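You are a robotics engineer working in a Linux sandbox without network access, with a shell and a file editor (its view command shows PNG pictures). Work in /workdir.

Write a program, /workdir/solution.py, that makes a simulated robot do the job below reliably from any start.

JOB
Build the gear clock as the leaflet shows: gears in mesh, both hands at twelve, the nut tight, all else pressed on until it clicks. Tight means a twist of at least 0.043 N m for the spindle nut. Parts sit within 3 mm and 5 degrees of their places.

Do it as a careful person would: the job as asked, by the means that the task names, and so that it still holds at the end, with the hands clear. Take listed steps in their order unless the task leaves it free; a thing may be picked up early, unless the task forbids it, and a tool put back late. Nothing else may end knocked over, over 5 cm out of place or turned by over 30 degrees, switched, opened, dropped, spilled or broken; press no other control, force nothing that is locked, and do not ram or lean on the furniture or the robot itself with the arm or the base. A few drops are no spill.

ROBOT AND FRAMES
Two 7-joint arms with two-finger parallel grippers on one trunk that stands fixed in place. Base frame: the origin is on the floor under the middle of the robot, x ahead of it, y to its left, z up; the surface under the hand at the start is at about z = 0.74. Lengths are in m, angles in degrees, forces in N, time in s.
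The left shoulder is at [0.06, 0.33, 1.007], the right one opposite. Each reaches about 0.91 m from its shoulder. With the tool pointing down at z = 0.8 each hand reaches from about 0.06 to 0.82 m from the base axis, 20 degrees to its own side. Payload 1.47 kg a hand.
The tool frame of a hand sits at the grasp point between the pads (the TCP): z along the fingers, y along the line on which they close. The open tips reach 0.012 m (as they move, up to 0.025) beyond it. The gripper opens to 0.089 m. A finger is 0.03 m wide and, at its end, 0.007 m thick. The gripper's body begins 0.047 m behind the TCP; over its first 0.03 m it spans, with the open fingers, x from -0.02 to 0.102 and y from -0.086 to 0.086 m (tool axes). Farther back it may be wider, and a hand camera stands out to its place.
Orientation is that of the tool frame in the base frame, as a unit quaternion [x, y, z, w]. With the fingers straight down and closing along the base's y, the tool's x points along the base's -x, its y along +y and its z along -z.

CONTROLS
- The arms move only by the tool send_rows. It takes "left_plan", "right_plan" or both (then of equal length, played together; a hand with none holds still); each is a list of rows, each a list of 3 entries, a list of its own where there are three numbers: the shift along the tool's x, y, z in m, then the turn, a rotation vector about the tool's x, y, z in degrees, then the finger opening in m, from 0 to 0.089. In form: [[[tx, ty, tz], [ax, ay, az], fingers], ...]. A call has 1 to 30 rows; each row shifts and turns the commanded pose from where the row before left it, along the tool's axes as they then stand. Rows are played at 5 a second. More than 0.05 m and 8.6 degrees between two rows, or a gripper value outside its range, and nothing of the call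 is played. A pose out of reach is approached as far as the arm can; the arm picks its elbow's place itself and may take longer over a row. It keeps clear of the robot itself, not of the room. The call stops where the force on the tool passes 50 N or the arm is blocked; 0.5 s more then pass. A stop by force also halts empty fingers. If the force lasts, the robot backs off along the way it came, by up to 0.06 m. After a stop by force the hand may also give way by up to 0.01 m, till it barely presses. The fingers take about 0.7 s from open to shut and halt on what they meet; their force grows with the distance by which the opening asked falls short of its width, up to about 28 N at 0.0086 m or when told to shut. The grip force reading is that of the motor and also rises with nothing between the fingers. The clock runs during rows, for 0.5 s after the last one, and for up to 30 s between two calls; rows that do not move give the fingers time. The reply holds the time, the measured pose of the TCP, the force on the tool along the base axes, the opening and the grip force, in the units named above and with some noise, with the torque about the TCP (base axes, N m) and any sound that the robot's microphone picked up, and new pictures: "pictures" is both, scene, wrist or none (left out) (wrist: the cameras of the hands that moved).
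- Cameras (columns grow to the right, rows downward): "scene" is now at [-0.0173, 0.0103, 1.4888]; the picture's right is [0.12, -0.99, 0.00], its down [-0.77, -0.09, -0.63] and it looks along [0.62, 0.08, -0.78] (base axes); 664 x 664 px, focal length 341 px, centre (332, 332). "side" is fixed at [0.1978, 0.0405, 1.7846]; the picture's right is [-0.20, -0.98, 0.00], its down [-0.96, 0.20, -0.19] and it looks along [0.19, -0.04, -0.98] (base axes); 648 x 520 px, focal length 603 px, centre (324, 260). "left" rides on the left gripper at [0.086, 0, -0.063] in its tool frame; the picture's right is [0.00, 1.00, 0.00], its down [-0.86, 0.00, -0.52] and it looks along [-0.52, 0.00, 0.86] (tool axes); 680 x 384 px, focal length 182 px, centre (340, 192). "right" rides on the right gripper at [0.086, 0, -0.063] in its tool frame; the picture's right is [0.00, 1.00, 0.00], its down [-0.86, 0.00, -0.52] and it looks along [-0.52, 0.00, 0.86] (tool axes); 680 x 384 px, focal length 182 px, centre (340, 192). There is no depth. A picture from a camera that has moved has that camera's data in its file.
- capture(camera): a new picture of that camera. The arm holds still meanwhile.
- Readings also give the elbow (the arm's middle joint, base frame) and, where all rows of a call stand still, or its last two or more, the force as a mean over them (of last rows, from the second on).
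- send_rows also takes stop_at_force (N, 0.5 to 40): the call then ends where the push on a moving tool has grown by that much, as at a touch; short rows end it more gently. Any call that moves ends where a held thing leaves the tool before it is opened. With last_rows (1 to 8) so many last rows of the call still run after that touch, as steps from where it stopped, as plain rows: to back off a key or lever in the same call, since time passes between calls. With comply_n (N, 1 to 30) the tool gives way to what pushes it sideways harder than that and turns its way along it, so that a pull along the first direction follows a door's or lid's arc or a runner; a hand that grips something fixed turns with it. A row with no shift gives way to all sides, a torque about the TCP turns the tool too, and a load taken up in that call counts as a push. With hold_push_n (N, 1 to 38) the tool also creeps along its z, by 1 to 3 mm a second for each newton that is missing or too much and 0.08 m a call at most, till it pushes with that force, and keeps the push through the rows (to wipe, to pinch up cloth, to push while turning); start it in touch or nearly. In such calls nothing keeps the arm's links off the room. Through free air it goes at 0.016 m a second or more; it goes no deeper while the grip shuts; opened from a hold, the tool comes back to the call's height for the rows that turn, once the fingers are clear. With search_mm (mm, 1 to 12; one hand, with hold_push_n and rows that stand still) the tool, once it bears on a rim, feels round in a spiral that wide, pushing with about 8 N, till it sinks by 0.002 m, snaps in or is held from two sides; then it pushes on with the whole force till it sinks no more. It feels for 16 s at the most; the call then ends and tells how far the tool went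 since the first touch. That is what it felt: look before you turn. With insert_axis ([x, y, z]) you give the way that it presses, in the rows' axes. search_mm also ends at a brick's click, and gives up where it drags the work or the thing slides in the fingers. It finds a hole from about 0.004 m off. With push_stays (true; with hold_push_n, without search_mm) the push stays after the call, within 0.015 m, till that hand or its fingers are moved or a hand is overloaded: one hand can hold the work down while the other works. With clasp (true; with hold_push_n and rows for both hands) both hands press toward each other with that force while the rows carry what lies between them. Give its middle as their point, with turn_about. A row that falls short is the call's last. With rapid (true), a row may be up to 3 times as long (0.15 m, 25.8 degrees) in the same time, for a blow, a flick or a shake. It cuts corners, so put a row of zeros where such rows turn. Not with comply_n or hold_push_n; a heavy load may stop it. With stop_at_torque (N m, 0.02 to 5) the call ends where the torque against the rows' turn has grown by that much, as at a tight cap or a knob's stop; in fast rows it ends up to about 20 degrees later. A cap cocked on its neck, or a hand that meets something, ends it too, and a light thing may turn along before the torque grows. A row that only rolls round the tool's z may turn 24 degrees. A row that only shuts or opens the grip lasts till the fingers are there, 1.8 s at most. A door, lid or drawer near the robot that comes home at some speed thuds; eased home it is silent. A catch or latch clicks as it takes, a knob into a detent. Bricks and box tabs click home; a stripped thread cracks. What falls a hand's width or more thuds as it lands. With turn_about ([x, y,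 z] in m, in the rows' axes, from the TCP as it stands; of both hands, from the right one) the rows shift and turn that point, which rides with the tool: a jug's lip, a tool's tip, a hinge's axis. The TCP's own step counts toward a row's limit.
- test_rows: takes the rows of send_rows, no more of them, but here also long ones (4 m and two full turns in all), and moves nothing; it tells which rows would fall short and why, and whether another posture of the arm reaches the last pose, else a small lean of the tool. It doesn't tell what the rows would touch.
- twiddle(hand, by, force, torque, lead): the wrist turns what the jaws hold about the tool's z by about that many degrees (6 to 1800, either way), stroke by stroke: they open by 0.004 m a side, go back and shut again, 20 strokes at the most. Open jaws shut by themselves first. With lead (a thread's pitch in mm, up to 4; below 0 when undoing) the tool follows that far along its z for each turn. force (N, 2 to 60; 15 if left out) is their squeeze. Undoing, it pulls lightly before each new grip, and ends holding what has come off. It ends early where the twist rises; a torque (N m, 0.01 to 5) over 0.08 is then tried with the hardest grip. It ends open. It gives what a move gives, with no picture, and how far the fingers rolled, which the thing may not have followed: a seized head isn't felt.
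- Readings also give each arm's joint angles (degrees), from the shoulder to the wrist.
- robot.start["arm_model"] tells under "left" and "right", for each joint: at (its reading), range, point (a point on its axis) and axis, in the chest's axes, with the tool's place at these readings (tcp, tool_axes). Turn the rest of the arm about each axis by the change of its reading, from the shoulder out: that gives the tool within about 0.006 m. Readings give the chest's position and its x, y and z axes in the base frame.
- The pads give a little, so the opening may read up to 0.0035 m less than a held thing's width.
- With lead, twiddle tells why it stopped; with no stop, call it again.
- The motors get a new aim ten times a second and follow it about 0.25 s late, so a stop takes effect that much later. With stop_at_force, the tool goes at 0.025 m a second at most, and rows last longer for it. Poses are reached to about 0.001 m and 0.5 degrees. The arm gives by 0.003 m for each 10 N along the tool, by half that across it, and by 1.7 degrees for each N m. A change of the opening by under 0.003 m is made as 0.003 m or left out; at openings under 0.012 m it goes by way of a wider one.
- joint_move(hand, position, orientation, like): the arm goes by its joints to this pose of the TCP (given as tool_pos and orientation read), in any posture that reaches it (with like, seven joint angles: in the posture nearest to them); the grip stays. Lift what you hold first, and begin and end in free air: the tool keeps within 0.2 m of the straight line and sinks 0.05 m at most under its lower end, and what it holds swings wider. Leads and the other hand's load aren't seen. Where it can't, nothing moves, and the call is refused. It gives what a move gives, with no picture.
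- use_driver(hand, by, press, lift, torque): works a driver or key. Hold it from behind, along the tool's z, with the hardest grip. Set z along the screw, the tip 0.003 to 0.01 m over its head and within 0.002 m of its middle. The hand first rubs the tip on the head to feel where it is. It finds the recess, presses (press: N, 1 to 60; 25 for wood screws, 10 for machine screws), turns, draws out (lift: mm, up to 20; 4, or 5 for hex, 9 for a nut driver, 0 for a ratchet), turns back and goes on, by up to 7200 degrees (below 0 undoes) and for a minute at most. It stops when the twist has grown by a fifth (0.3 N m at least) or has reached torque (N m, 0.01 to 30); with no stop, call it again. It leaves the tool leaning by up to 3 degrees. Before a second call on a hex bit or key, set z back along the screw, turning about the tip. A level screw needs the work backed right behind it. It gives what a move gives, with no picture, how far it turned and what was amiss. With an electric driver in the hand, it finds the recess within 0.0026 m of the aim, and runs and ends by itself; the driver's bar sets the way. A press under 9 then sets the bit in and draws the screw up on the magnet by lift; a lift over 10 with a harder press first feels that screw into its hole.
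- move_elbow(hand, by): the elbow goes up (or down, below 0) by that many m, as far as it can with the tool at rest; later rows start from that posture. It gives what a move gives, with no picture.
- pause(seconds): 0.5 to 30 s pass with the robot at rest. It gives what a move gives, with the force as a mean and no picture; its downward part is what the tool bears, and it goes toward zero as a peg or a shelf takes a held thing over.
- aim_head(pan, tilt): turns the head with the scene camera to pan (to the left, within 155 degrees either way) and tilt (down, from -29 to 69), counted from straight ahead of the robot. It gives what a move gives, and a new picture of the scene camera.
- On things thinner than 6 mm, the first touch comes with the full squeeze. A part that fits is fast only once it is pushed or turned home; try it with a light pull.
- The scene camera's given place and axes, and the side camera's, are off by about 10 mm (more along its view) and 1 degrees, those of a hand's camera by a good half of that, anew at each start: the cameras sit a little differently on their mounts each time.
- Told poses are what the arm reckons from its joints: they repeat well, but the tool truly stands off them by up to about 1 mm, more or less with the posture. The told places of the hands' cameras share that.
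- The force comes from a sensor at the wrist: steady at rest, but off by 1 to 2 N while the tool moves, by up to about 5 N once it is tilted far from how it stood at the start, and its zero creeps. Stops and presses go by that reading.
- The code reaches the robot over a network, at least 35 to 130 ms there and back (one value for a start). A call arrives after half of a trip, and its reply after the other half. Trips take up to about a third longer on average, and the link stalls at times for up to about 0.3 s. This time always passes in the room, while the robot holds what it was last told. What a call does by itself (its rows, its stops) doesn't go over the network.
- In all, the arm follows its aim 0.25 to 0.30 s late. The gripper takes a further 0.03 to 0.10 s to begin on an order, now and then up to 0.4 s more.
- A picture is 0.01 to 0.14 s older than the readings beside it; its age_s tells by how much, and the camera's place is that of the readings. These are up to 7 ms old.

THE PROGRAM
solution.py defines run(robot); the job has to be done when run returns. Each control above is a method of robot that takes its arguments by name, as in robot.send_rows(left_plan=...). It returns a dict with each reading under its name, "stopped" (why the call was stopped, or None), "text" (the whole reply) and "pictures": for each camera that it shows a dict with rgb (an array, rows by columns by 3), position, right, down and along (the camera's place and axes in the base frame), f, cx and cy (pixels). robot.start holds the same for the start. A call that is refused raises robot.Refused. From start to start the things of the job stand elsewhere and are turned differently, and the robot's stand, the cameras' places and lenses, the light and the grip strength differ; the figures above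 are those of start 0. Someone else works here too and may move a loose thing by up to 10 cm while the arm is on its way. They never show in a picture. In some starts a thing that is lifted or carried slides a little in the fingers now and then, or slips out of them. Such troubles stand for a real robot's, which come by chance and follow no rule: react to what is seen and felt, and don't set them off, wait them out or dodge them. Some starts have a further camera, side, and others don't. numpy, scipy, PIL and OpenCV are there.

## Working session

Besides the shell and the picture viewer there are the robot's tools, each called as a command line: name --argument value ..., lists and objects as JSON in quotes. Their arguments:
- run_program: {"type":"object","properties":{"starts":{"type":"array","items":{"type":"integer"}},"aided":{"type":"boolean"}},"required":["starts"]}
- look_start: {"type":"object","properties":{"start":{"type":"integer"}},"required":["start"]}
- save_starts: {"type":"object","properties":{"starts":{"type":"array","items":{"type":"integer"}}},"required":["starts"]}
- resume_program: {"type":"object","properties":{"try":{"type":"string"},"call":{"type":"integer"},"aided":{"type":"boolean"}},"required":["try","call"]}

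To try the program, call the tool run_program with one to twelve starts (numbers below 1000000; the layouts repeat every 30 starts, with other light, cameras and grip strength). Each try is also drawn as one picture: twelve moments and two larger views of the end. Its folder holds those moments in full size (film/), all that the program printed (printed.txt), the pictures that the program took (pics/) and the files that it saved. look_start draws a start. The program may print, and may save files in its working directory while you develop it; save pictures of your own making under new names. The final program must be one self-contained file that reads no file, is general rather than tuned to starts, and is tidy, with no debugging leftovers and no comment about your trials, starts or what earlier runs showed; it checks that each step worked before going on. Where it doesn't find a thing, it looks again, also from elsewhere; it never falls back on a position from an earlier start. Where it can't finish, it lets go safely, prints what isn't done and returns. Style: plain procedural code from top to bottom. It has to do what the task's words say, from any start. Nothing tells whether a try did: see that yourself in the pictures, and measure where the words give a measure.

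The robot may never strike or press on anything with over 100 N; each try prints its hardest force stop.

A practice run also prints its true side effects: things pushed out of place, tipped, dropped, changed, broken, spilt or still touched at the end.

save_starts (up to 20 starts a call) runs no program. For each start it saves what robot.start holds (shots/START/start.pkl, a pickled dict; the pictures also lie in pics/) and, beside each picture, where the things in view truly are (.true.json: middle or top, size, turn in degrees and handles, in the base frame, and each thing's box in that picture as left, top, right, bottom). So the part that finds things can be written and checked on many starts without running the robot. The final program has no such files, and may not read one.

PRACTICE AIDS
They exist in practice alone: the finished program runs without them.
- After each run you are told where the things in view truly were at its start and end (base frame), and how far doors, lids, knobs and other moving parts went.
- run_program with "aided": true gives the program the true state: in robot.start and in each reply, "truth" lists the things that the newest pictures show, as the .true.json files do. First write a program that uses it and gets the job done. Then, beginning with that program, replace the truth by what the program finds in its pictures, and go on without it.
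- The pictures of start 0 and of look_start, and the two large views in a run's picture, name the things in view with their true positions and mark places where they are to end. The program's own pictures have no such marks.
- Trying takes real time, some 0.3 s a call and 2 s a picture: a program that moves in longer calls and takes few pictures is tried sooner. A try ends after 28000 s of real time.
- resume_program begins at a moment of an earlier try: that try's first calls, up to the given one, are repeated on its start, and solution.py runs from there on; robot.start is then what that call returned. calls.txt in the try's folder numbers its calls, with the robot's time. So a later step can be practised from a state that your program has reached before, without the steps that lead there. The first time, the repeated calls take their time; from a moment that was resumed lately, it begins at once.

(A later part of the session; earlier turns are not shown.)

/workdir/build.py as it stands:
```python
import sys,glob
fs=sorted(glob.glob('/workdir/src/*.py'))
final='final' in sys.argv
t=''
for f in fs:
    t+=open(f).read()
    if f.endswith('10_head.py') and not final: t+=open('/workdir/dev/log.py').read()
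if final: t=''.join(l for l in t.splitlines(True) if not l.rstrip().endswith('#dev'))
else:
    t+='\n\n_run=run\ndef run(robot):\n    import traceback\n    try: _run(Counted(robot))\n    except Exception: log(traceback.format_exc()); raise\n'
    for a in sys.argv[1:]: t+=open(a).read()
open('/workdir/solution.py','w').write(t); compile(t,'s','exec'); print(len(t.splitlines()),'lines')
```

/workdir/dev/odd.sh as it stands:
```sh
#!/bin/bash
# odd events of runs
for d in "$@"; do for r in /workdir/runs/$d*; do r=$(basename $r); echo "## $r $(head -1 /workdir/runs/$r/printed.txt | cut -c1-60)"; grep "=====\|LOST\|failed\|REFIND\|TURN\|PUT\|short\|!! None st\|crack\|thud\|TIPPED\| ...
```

```bash
cd /workdir && cat src/80_fit.py
```

```text
# Fitting a part

def seat_yaw(job, arm, step, cost=0):
    """A yaw over a seat at which the fingers clear the axles and a further cost, given per yaw, is low."""
    seat = seat_of(job, step)
    yaws = yaw_choices(arm, seat)
    axles = np.array([on_plaque(job.plaque, axle) for axle in AXLES if apart(axle, step.spot) > 1])
    room = apart(finger_prints(seat, yaws, step.part.width + 7)[:, :, None], axles).min((1, 2))
    return yaws[np.argmin(cost + 0.02 * abs(yaws - easy_yaw(arm, seat)) + np.clip(15 - room, 0, None))]


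def carry_over_pin(job, arm, step):
    """Carries the held part to just over its pin, turned as it has to sit. Tells if it is still held."""
    yaws = yaw_choices(arm, seat_of(job, step))
    cramped = np.minimum(np.arange(len(yaws)), np.arange(len(yaws))[::-1]) < 4
    yaw = seat_yaw(job, arm, step, abs(turn_missing(job, step, yaws + arm.held[3])) + 6 * cramped)
    goal = tool_for(arm, seat_of(job, step, step.pin + 4), yaw)
    if travel(job, arm, goal, yaw) and holds(arm, step.part):
        lower(arm, goal[2], 4, 3)
        play(arm, [(STILL, STILL)])
    return holds(arm, step.part) and apart(arm.at, goal) < 4


def line_up(job, arm, step):
    """Measures the held part against the plaque in one picture and turns it right.

    Returns the TCP's place with the part on the pin's top, or None if the part or the plaque is lost.
    """
    refound = False
    for _ in range(4):
        pose = in_hand(arm, arm.held)
        far = apart(pose, seat_of(job, step)) > 6 or pose[2] > job.plaque[2] + step.pin + 15
        if far and not carry_over_pin(job, arm, step):
            return None
        view = look(arm)
        if not track_plaque(job, view) and not refound:
            refound = refind_plaque(job, arm)
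            if not refound:
                return None
            continue
        arm.held = fit_hold(view, arm, step.part)
        pose = in_hand(arm, arm.held)
        if apart(pose, seat_of(job, step)) <= 6:
            yaws = yaw_choices(arm, pose)
            yaw = np.clip(yaw_of(arm.axes) + turn_missing(job, step, pose[3]), yaws.min() - 6, yaws.max() + 6)
            go(arm, tool_for(arm, seat_of(job, step, step.pin + 2), yaw), yaw)
            return tool_for(arm, seat_of(job, step, step.pin), yaw_of(arm.axes))
    return None


def put_on_pin(job, arm, step):
    """Lowers the held part onto its pin, trying beside the aim while it lands on the pin's top. Tells if it went on."""
    arm.clicked = False
    for radius in (0.7, 1.2, 1.8):
        top = line_up(job, arm, step)
        if top is None:
            return False
        for shift in [STILL] + [radius * spin(yaw_of(arm.axes) + angle)[:, 0] for angle in (180, 0, 120, 240, 60, 300)]:
            centre_on(arm, top + shift)
            bottom = top[2] - step.pin + step.home - 2
            lower(arm, bottom, 3.5)
            sunk = top[2] - arm.at[2]
            log("  sunk", sunk, "foot", step.pin - sunk, "xy err", (spin(-yaw_of(arm.axes)) @ (arm.at - top))[:2])  #dev
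            if not holds(arm, step.part):
                return False
            if sunk > (1.4 if step.part.fit == "screw" else 3):
                if step.part.fit != "screw" and step.pin - sunk > step.home + 2.5:
                    lower(arm, bottom, 7)
                    log("  pushed on: foot", step.pin - top[2] + arm.at[2])  #dev
                release(job, arm)
                return True
            go(arm, arm.aim + 3 * UP)
            if sunk < -1.5:
                arm.held[2] += sunk
                break
    return False


def look_at_seat(job, arm, step, turn=0):
    """A picture from over a seat that also updates the plaque's pose, or None."""
    arm.opening = 60
    for refound in (False, True):
        seat = seat_of(job, step)
        yaws = yaw_choices(arm, seat)
        travel(job, arm, seat, np.clip(seat_yaw(job, arm, step) + turn * arm.side, yaws.min(), yaws.max()))
        view = look(arm)
        if track_plaque(job, view) or refound:
            return view
        if not refind_plaque(job, arm):
            break
    return None


def touch_top(job, arm, step):
    """Touches a part's top with the fingertips, either side of a pin that stands out. Returns its foot's height."""
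    arm.opening = 0 if step.pin < step.home + step.part.height else step.part.width / 2 + 2.6
    top = seat_of(job, step, step.home + step.part.height + TIP)
    travel(job, arm, top, seat_yaw(job, arm, step))
    if not lower(arm, max(top[2] + 8, job.plaque[2] + step.pin + TIP + 3), 3, 3):
        centre_on(arm, top)
        lower(arm, top[2] - 6, 3)
    log("  touch: foot", tips_level(arm) - job.plaque[2] - step.part.height, "gap", arm.gap, arm.clicked)  #dev
    return tips_level(arm) - job.plaque[2] - step.part.height


def gear_turn(job, arm, step):
    """The turn that a gear on its axle lacks to mesh, or None if it isn't there."""
    part = step.part
    for turn in (0, 35, 70):
        view = look_at_seat(job, arm, step, turn)
        if view is None:
            break
        view = brightened(view)
        poses = np.array([np.r_[seat_of(job, step, height), yaw] for height in np.arange(-1, 12, 1.5) + step.home
                          for yaw in np.arange(0, part.period, 3)])
        pose = poses[edge_scores(view, part.outline, poses, 0.7).argmax()]
        pose, score = fit_part(view, part, pose, 0, 0)
        log("  seen", score, pose[:3] - seat_of(job, step), "lacks", turn_missing(job, step, pose[3]))  #dev
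        if score > 0.27:
            step.yaw = pose[3] - job.plaque[3]
            return turn_missing(job, step, pose[3])
    return None


def hand_turn(job, arm, step):
    """The turn that a hand on the spindle lacks to point at twelve, or None if it isn't seen."""
    blade = step.part.blade
    for turn in (0, 35, 70):
        view = look_at_seat(job, arm, step, turn)
        if view is None:
            break
        poses = np.array([np.r_[seat_of(job, step, step.home), yaw] for yaw in range(0, 360, 2)])
        pose = poses[edge_scores(view, blade, poses, 0.7).argmax()]
        pose, _ = fit_outline(lambda trial: [(view, trial)], blade, pose, [0.4, 0.4, 0.01, 5], [1.5, 1.2, 1.2], swell=0.5)
        log("  blade", step.name, edge_scores(view, blade, pose), "lacks", turn_missing(job, step, pose[3]))  #dev
        if edge_scores(view, blade, pose) > 0.35:
            return turn_missing(job, step, pose[3])
    return None


def turn_on_pin(job, arm, step, foot, turn):
    """Grips a part on its pin, turns it and lets it down."""
    log("TURN on pin", turn)  #dev
    yaws = yaw_choices(arm, seat_of(job, step))
    turn = np.clip(turn, -np.ptp(yaws), np.ptp(yaws))
    yaw = seat_yaw(job, arm, step, abs((yaws + turn)[:, None] - yaws).min(1))
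    goal = seat_of(job, step, foot + step.part.tips + TIP)
    arm.opening = step.part.width + 8
    travel(job, arm, goal, yaw)
    lower(arm, goal[2], 4, 2)
    centre_on(arm, goal)
    set_fingers(arm, 0)
    glide(arm, arm.aim, facing(yaw + turn), turn_step=4)
    lower(arm, arm.aim[2] - foot + step.home - 2, 3.5)
    release(job, arm)


def mesh(job, arm, step):
    """Checks by sight and touch that a gear is down on its axle, and turns it into mesh if it rides on its mate."""
    for wiggle in (0, 4, -4, 8, -8, 0):
        turn = gear_turn(job, arm, step)
        if turn is None:
            return False
        foot = touch_top(job, arm, step)
        if abs(foot - step.home) < 1.4:
            return True
        turn_on_pin(job, arm, step, max(foot, step.home), turn + wiggle)
    return False


def is_on_pin(job, arm, step):
    return look_at_seat(job, arm, step) is not None and touch_top(job, arm, step) > step.home - 3.5


def click_on(job, arm, step):
    """Presses on a part until it clicks, giving way to the side so that the push stays straight."""
    for _ in range(3):
        if not is_on_pin(job, arm, step):
            return False
        if arm.clicked:
            return True
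        play(arm, [(STILL, STILL)] * 2)
        start, zero = arm.aim, arm.force
        for _ in range(30):
            load = arm.force - zero
            if arm.clicked or load[2] > 38 or not glide(arm, arm.aim + np.r_[0.3 * load[:2], -1.5]):
                break
        log("  pressed", load, "foot", tips_level(arm) - job.plaque[2] - step.part.height, arm.clicked)  #dev
        glide(arm, start, step=5)
        if arm.clicked:
            return True
    return False


def set_to_twelve(job, arm, step):
    """Turns a hand on the spindle until it is seen to point at twelve."""
    for tolerance in (1.2, 1.2, 1.5, 2, 2.5, 3, 4):
        turn = hand_turn(job, arm, step)
        if turn is None or abs(turn) < tolerance:
            return turn is not None
        turn_on_pin(job, arm, step, step.home, turn)
    return False


def twist_home(arm, last_yaw, zero):
    """Turns the held nut on in small steps while its twist rises. Returns the twist that it bore over three steps."""
    twists = [0, 0, 0]
    while len(twists) < 18 and yaw_of(arm.aim_axes) > last_yaw and min(twists[-3:]) < 0.07:
        glide(arm, arm.aim, facing(yaw_of(arm.aim_axes) - 2.5), rest=2)
        twists.append(arm.twist - zero)
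        if len(twists) > 11 and max(twists[-3:]) < 0.02:
            break
    log("   twists", np.array(twists[3:]), arm.gap)  #dev
    return min(twists[-3:])


def tighten(job, arm, step):
    """Screws the nut down stroke by stroke. Tells if it is down and tight."""
    resisted = 0
    for stroke in range(50):
        arm.opening = step.part.width + 9
        if stroke % 5 == 0 or arm.aim[2] > job.plaque[2] + TRAVEL - 5:
            if look_at_seat(job, arm, step) is None:
                return False
            arm.opening = step.part.width + 9
            travel(job, arm, seat_of(job, step), yaw_choices(arm, seat_of(job, step)).max())
            lower(arm, job.plaque[2] + step.home + 3.5 + TIP, 4, 2)
        grip = seat_of(job, step, step.home + 3.5 + TIP)
        yaws = yaw_choices(arm, grip)
        glide(arm, grip, facing(yaws.max()), turn_step=8.5, rest=2)
        centre_on(arm, grip)
        zero = arm.twist
        set_fingers(arm, 0)
        log("  stroke", stroke, "gap", arm.gap, "zero", zero, arm.twist, (arm.at - grip))  #dev
        if not holds(arm, step.part):
            release(job, arm)
            return False
        if resisted and twist_home(arm, yaws.min(), zero) > max(0.05, 0.075 - 0.006 * resisted):
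            release(job, arm)
            if touch_top(job, arm, step) < step.home + 1.5:
                return True
            rise(job, arm)
            continue
        free = glide(arm, arm.aim, facing(yaws.min()), turn_step=7, stop_at_torque=0.04)
        resisted = 0 if free else resisted + 1
        if resisted: log("   resists", arm.twist - zero, yaw_of(arm.axes))  #dev
        set_fingers(arm, step.part.width + 9)
    return False


def fasten(job, arm, step):
    """Finishes a part that has been put on its pin. Tells if it is there and fast."""
    if step.part.fit == "mesh":
        return mesh(job, arm, step)
    if step.part.fit == "screw":
        return is_on_pin(job, arm, step) and tighten(job, arm, step)
    return click_on(job, arm, step)


def do_step(job, step):
    """Fetches a part and fits it, beginning anew when it is missed, lost or has to be set down."""
    shunned, job.lead = [], None
    for _ in range(24):
        sight = find_part(job, step)
        if sight is None:
            return False
        arm, seat = job.arm, seat_of(job, step)
        yaw, shift = choose_grip(job, arm, step, sight, shunned[-2:])
        higher = grasp(job, arm, sight, yaw, shift, 3 + 4 * min(len(shunned), 3))
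        shunned = shunned + [yaw] if higher is None else []
        if higher is None:
            log("GRASP failed")  #dev
            job.lead = sight.pose
            if len(shunned) < 2:
                continue
        elif sight.part.lean or higher > 3:
            job.lead = take_to_dial(job, arm, sight, yaw, shift)
        elif not can_fit(job, arm, seat):
            job.lead = hand_over(job, arm, step, sight)
            if arm.lost_at is None:
                continue
        elif put_on_pin(job, arm, step):
            if fasten(job, arm, step):
                return step.part.period != 360 or set_to_twelve(job, arm, step)
            log("FASTEN failed")  #dev
            job.lead, arm.lost_at = seat, None
        elif holds(arm, step.part):
            put_down(job, arm, arm.source, yaw)
            job.lead = arm.source
        else:
            log("LOST", arm.gap, arm.lost_at)  #dev
            job.lead = arm.at
            release(job, arm)
        if arm.lost_at is not None:
            job.lead, arm.lost_at = arm.lost_at, None
        job.upset.add(step.name)
    return False


def make_job(robot):
    return SimpleNamespace(robot=robot, arms=[make_arm(robot, "left", 1), make_arm(robot, "right", -1)], arm=None,
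                           plaque=np.array([500.0, 0, 759, 0]), steps=leaflet_steps(), viewpoints=list(VIEWPOINTS),
                           upset=set(), lead=None)


def build(job):
    for step in job.steps:
        if step.done: continue  #dev
        log("=====", step.name, "call", CALLS[0])  #dev
        step.done = do_step(job, step)
        if not step.done:
            break
        if step is job.steps[-1]: [hand_turn(job, job.arm, s) for s in job.steps[12:14] if stretch(job.arm, seat_of(job, s)) < 700]  #dev


def run(robot):
    job = make_job(robot)
    try:
        if get_ready(job):
            build(job)
    except robot.Refused as refusal:
        print("The robot refused a move:", refusal)
    if job.arm is not None:
        if job.arm.held is not None:
            put_down(job, job.arm, job.arm.source, yaw_of(job.arm.axes))
        park(job, job.arm)
    missing = [step.name for step in job.steps if not step.done]
    print("Not done: " + ", ".join(missing) if missing else "The clock is built.")
```

```bash
cd /workdir && python3 build.py && sed -i 's/TIPPED/TIP OVER\\|TEST DROP/' dev/odd.sh && cat dev/log.py && ls runs | tail -5
```

```text
1492 lines


np.set_printoptions(suppress=True, linewidth=220, precision=2)
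CALLS=[0]
def log(*a):
    with open('log.txt', 'a') as f: print(*[round(float(x), 2) if isinstance(x, (float, np.floating)) else x for x in a], file=f)
class Counted:
    def __init__(s,r): s.r=r; s.start=r.start; s.Refused=r.Refused
    def __getattr__(s,n):
        def f(**k):
            CALLS[0]+=1
            r=getattr(s.r,n)(**k)
            if n=='capture': log('  [pic',CALLS[0],k['camera']+']')
            return r
        return f
021_start3
021_start7
021_start8
022_start7
023_start0
```

run_program --starts '[7,8,11,24,13,3]'

```text
start 7: the program ran to its end; ended at 1598 s after 1046 calls; force stops 0; side effects: none; picture: runs/024_start7/film.png
truly, at the start (base frame, m): clock plaque middle [0.551, 0.118, 0.764], turned -92.0 degrees; brass gear middle [0.468, 0.327, 0.752], turned 22.0 degrees; silver gear middle [0.466, 0.407, 0.752], turned -13.0 degrees; copper gear middle [0.548, 0.409, 0.752], turned 8.0 degrees; black gear middle [0.55, 0.327, 0.752], turned -20.0 degrees; red axle cap middle [0.45, 0.477, 0.752], turned -90.0 degrees; red axle cap middle [0.496, 0.477, 0.752], turned -90.0 degrees; red axle cap middle [0.542, 0.477, 0.752], turned -90.0 degrees; red axle cap middle [0.588, 0.477, 0.752], turned -90.0 degrees; hour pearl middle [0.452, -0.095, 0.753], turned -90.0 degrees; hour pearl middle [0.452, -0.147, 0.753], turned -90.0 degrees; hour pearl middle [0.452, -0.199, 0.753], turned -90.0 degrees; hour pearl middle [0.452, -0.251, 0.753], turned -90.0 degrees; cream rose stud middle [0.506, -0.149, 0.756], turned -90.0 degrees; pink rose stud middle [0.506, -0.265, 0.756], turned -90.0 degrees; brown rose stud middle [0.506, -0.091, 0.756], turned -90.0 degrees
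truly, at the end (base frame, m): clock plaque middle [0.545, 0.117, 0.764], turned -90.0 degrees; brass gear middle [0.583, 0.075, 0.766], turned -5.0 degrees; silver gear middle [0.569, 0.037, 0.766], turned -67.0 degrees; copper gear middle [0.531, 0.04, 0.766], turned -30.0 degrees; black gear middle [0.518, 0.074, 0.766], turned -40.0 degrees; red axle cap middle [0.569, 0.037, 0.779], turned -142.0 degrees; red axle cap middle [0.531, 0.04, 0.779], turned -138.0 degrees; red axle cap middle [0.518, 0.074, 0.779], turned -133.0 degrees; red axle cap middle [0.583, 0.075, 0.78], turned -129.0 degrees; hour pearl middle [0.548, 0.222, 0.768], turned -61.0 degrees; hour pearl middle [0.595, 0.175, 0.768], turned -64.0 degrees; hour pearl middle [0.549, 0.128, 0.768], turned -66.0 degrees; hour pearl middle [0.501, 0.175, 0.768], turned -61.0 degrees; cream rose stud middle [0.608, 0.118, 0.768], turned -72.0 degrees; pink rose stud middle [0.602, 0.015, 0.768], turned 24.0 degrees; brown rose stud middle [0.488, 0.015, 0.768], turned -60.0 degrees
The clock is built.

start 8: the program ran to its end; ended at 954 s after 671 calls; force stops 0; side effects: none; picture: runs/024_start8/film.png
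truly, at the start (base frame, m): clock plaque middle [0.553, 0.064, 0.764], turned -88.0 degrees; brass gear middle [0.413, 0.279, 0.752], turned 20.0 degrees; silver gear middle [0.415, 0.358, 0.752], turned -15.0 degrees; copper gear middle [0.496, 0.357, 0.752], turned 6.0 degrees; black gear middle [0.495, 0.275, 0.752], turned -22.0 degrees; red axle cap middle [0.401, 0.429, 0.752], turned -92.0 degrees; red axle cap middle [0.447, 0.427, 0.752], turned -92.0 degrees; red axle cap middle [0.493, 0.425, 0.752], turned -92.0 degrees; red axle cap middle [0.539, 0.423, 0.752], turned -92.0 degrees; hour pearl middle [0.402, -0.145, 0.753], turned -90.0 degrees; hour pearl middle [0.402, -0.197, 0.753], turned -90.0 degrees; hour pearl middle [0.402, -0.249, 0.753], turned -90.0 degrees; hour pearl middle [0.402, -0.301, 0.753], turned -90.0 degrees; cream rose stud middle [0.456, -0.199, 0.756], turned -90.0 degrees; pink rose stud middle [0.456, -0.315, 0.756], turned -90.0 degrees; brown rose stud middle [0.456, -0.141, 0.756], turned -90.0 degrees
truly, at the end (base frame, m): clock plaque middle [0.553, 0.064, 0.764], turned -88.0 degrees; brass gear middle [0.592, 0.023, 0.766], turned -11.0 degrees; silver gear middle [0.579, -0.016, 0.766], turned -52.0 degrees; copper gear middle [0.541, -0.014, 0.766], turned -15.0 degrees; black gear middle [0.527, 0.02, 0.766], turned -17.0 degrees; red axle cap middle [0.541, -0.014, 0.779], turned -147.0 degrees; red axle cap middle [0.592, 0.023, 0.779], turned -137.0 degrees; red axle cap middle [0.528, 0.02, 0.779], turned -140.0 degrees; red axle cap middle [0.579, -0.016, 0.78], turned -128.0 degrees; hour pearl middle [0.402, -0.145, 0.753], turned -90.0 degrees; hour pearl middle [0.402, -0.197, 0.753], turned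 -90.0 degrees; hour pearl middle [0.402, -0.249, 0.753], turned -90.0 degrees; hour pearl middle [0.402, -0.301, 0.753], turned -90.0 degrees; cream rose stud middle [0.456, -0.199, 0.756], turned -90.0 degrees; pink rose stud middle [0.456, -0.315, 0.756], turned -90.0 degrees; brown rose stud middle [0.456, -0.141, 0.756], turned -90.0 degrees
Not done: pearl, pearl, pearl, pearl, hour hand, minute hand, nut, cream rose, pink rose, brown rose, teal rose

start 11: the program ran to its end; ended at 1593 s after 942 calls; force stops 0; side effects: none; picture: runs/024_start11/film.png
truly, at the start (base frame, m): clock plaque middle [0.59, 0.063, 0.764], turned 163.0 degrees; brass gear middle [0.503, 0.268, 0.752], turned 30.0 degrees; silver gear middle [0.49, 0.347, 0.752], turned -5.0 degrees; copper gear middle [0.571, 0.36, 0.752], turned 16.0 degrees; black gear middle [0.584, 0.28, 0.752], turned -12.0 degrees; red axle cap middle [0.464, 0.414, 0.752], turned -82.0 degrees; red axle cap middle [0.51, 0.42, 0.752], turned -82.0 degrees; red axle cap middle [0.555, 0.427, 0.752], turned -82.0 degrees; red axle cap middle [0.601, 0.433, 0.752], turned -82.0 degrees; hour pearl middle [0.472, -0.17, 0.753], turned -76.0 degrees; hour pearl middle [0.484, -0.221, 0.753], turned -76.0 degrees; hour pearl middle [0.496, -0.271, 0.753], turned -76.0 degrees; hour pearl middle [0.509, -0.322, 0.753], turned -76.0 degrees; cream rose stud middle [0.537, -0.21, 0.756], turned -76.0 degrees; pink rose stud middle [0.564, -0.323, 0.756], turned -76.0 degrees; brown rose stud middle [0.523, -0.153, 0.756], turned -76.0 degrees
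truly, at the end (base frame, m): clock plaque middle [0.59, 0.063, 0.764], turned 163.0 degrees; brass gear middle [0.538, 0.039, 0.766], turned 7.0 degrees; silver gear middle [0.506, 0.064, 0.766], turned 12.0 degrees; copper gear middle [0.52, 0.099, 0.766], turned -3.0 degrees; black gear middle [0.557, 0.101, 0.766], turned -46.0 degrees; red axle cap middle [0.557, 0.101, 0.78], turned -118.0 degrees; red axle cap middle [0.506, 0.064, 0.779], turned -126.0 degrees; red axle cap middle [0.52, 0.099, 0.779], turned -123.0 degrees; red axle cap middle [0.538, 0.039, 0.779], turned -124.0 degrees; hour pearl middle [0.599, 0.056, 0.768], turned -63.0 degrees; hour pearl middle [0.63, -0.003, 0.768], turned -42.0 degrees; hour pearl middle [0.658, 0.086, 0.768], turned -67.0 degrees; hour pearl middle [0.626, 0.077, 0.768], turned -87.0 degrees; cream rose stud middle [0.534, -0.211, 0.756], turned -76.0 degrees; pink rose stud middle [0.562, -0.324, 0.756], turned -76.0 degrees; brown rose stud middle [0.52, -0.155, 0.756], turned -76.0 degrees
Not done: pearl, hour hand, minute hand, nut, cream rose, pink rose, brown rose, teal rose

start 24: the program ran to its end; ended at 2686 s after 1637 calls; force stops 0; side effects: none; picture: runs/024_start24/film.png
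truly, at the start (base frame, m): clock plaque middle [0.617, 0.102, 0.764], turned -90.0 degrees; brass gear middle [0.507, 0.321, 0.752], turned 27.0 degrees; silver gear middle [0.498, 0.4, 0.752], turned -8.0 degrees; copper gear middle [0.579, 0.409, 0.752], turned 13.0 degrees; black gear middle [0.589, 0.328, 0.752], turned -15.0 degrees; red axle cap middle [0.476, 0.468, 0.752], turned -85.0 degrees; red axle cap middle [0.522, 0.473, 0.752], turned -85.0 degrees; red axle cap middle [0.567, 0.477, 0.752], turned -85.0 degrees; red axle cap middle [0.613, 0.481, 0.752], turned -85.0 degrees; hour pearl middle [0.507, -0.089, 0.753], turned -94.0 degrees; hour pearl middle [0.504, -0.141, 0.753], turned -94.0 degrees; hour pearl middle [0.5, -0.193, 0.753], turned -94.0 degrees; hour pearl middle [0.497, -0.245, 0.753], turned -94.0 degrees; cream rose stud middle [0.557, -0.146, 0.756], turned -94.0 degrees; pink rose stud middle [0.549, -0.262, 0.756], turned -94.0 degrees; brown rose stud middle [0.561, -0.088, 0.756], turned -94.0 degrees
truly, at the end (base frame, m): clock plaque middle [0.673, 0.117, 0.764], turned -87.0 degrees; brass gear middle [0.713, 0.077, 0.766], turned -1.0 degrees; silver gear middle [0.702, 0.038, 0.766], turned -33.0 degrees; copper gear middle [0.664, 0.04, 0.766], turned -31.0 degrees; black gear middle [0.649, 0.073, 0.766], turned -29.0 degrees; red axle cap middle [0.649, 0.073, 0.779], turned -126.0 degrees; red axle cap middle [0.701, 0.038, 0.779], turned -125.0 degrees; red axle cap middle [0.713, 0.077, 0.78], turned -119.0 degrees; red axle cap middle [0.663, 0.04, 0.779], turned -121.0 degrees; hour pearl middle [0.721, 0.178, 0.768], turned -60.0 degrees; hour pearl middle [0.676, 0.129, 0.768], turned -76.0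 degrees; hour pearl middle [0.627, 0.173, 0.768], turned -68.0 degrees; hour pearl middle [0.671, 0.223, 0.768], turned -62.0 degrees; cream rose stud middle [0.736, 0.122, 0.768], turned -68.0 degrees; pink rose stud middle [0.648, 0.191, 0.771], turned -108.0 degrees; brown rose stud middle [0.561, -0.088, 0.756], turned -94.0 degrees
Not done: pink rose, brown rose, teal rose

start 13: the program ran to its end; ended at 3685 s after 2312 calls; force stops 1, the hardest at 50 N; side effects: none; picture: runs/024_start13/film.png
truly, at the start (base frame, m): clock plaque middle [0.601, -0.024, 0.764], turned -88.0 degrees; brass gear middle [0.518, 0.177, 0.752], turned 22.0 degrees; silver gear middle [0.516, 0.257, 0.752], turned -13.0 degrees; copper gear middle [0.598, 0.259, 0.752], turned 8.0 degrees; black gear middle [0.6, 0.177, 0.752], turned -20.0 degrees; red axle cap middle [0.5, 0.327, 0.752], turned -90.0 degrees; red axle cap middle [0.546, 0.327, 0.752], turned -90.0 degrees; red axle cap middle [0.592, 0.327, 0.752], turned -90.0 degrees; red axle cap middle [0.638, 0.327, 0.752], turned -90.0 degrees; hour pearl middle [0.525, -0.234, 0.753], turned -99.0 degrees; hour pearl middle [0.517, -0.286, 0.753], turned -99.0 degrees; hour pearl middle [0.508, -0.337, 0.753], turned -99.0 degrees; hour pearl middle [0.499, -0.388, 0.753], turned -99.0 degrees; cream rose stud middle [0.569, -0.296, 0.756], turned -99.0 degrees; pink rose stud middle [0.55, -0.411, 0.756], turned -99.0 degrees; brown rose stud middle [0.579, -0.239, 0.756], turned -99.0 degrees
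truly, at the end (base frame, m): clock plaque middle [0.591, -0.302, 0.764], turned -102.0 degrees; brass gear middle [0.62, -0.35, 0.766], turned -8.0 degrees; silver gear middle [0.598, -0.386, 0.766], turned -59.0 degrees; copper gear middle [0.562, -0.375, 0.766], turned -11.0 degrees; black gear middle [0.556, -0.339, 0.766], turned -54.0 degrees; red axle cap middle [0.62, -0.351, 0.779], turned -118.0 degrees; red axle cap middle [0.598, -0.386, 0.779], turned -16.0 degrees; red axle cap middle [0.562, -0.375, 0.78], turned 12.0 degrees; red axle cap middle [0.556, -0.339, 0.779], turned -47.0 degrees; hour pearl middle [0.597, -0.292, 0.768], turned -43.0 degrees; hour pearl middle [0.56, -0.236, 0.768], turned -74.0 degrees; hour pearl middle [0.616, -0.2, 0.768], turned -44.0 degrees; hour pearl middle [0.653, -0.255, 0.768], turned 112.0 degrees; cream rose stud middle [0.529, -0.518, 0.756], turned -105.0 degrees; pink rose stud middle [0.505, -0.634, 0.756], turned -102.0 degrees; brown rose stud middle [0.541, -0.463, 0.756], turned -101.0 degrees
Not done: nut, cream rose, pink rose, brown rose, teal rose

start 3: the program ran to its end; ended at 1384 s after 938 calls; force stops 0; side effects: none; picture: runs/024_start3/film.png
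truly, at the start (base frame, m): clock plaque middle [0.382, 0.001, 0.764], turned -158.0 degrees; brass gear middle [0.307, 0.233, 0.752], turned 19.0 degrees; silver gear middle [0.31, 0.313, 0.752], turned -16.0 degrees; copper gear middle [0.392, 0.311, 0.752], turned 5.0 degrees; black gear middle [0.389, 0.229, 0.752], turned -23.0 degrees; red axle cap middle [0.297, 0.384, 0.752], turned -93.0 degrees; red axle cap middle [0.343, 0.382, 0.752], turned -93.0 degrees; red axle cap middle [0.389, 0.379, 0.752], turned -93.0 degrees; red axle cap middle [0.435, 0.377, 0.752], turned -93.0 degrees; hour pearl middle [0.302, -0.195, 0.753], turned -90.0 degrees; hour pearl middle [0.302, -0.247, 0.753], turned -90.0 degrees; hour pearl middle [0.302, -0.299, 0.753], turned -90.0 degrees; hour pearl middle [0.302, -0.351, 0.753], turned -90.0 degrees; cream rose stud middle [0.356, -0.249, 0.756], turned -90.0 degrees; pink rose stud middle [0.356, -0.365, 0.756], turned -90.0 degrees; brown rose stud middle [0.356, -0.191, 0.756], turned -90.0 degrees
truly, at the end (base frame, m): clock plaque middle [0.381, 0.0, 0.764], turned -159.0 degrees; brass gear middle [0.355, -0.051, 0.766], turned -3.0 degrees; silver gear middle [0.314, -0.052, 0.766], turned -69.0 degrees; copper gear middle [0.304, -0.015, 0.766], turned -2.0 degrees; black gear middle [0.331, 0.009, 0.766], turned -25.0 degrees; red axle cap middle [0.304, -0.015, 0.779], turned -143.0 degrees; red axle cap middle [0.355, -0.051, 0.779], turned -142.0 degrees; red axle cap middle [0.314, -0.052, 0.779], turned -142.0 degrees; red axle cap middle [0.331, 0.009, 0.779], turned -133.0 degrees; hour pearl middle [0.419, 0.061, 0.768], turned -65.0 degrees; hour pearl middle [0.453, -0.027, 0.768], turned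 -72.0 degrees; hour pearl middle [0.392, 0.0, 0.768], turned -56.0 degrees; hour pearl middle [0.48, 0.034, 0.768], turned -41.0 degrees; cream rose stud middle [0.404, -0.06, 0.768], turned -65.0 degrees; pink rose stud middle [0.306, -0.09, 0.768], turned -97.0 degrees; brown rose stud middle [0.265, 0.015, 0.768], turned -71.0 degrees
The clock is built.
```

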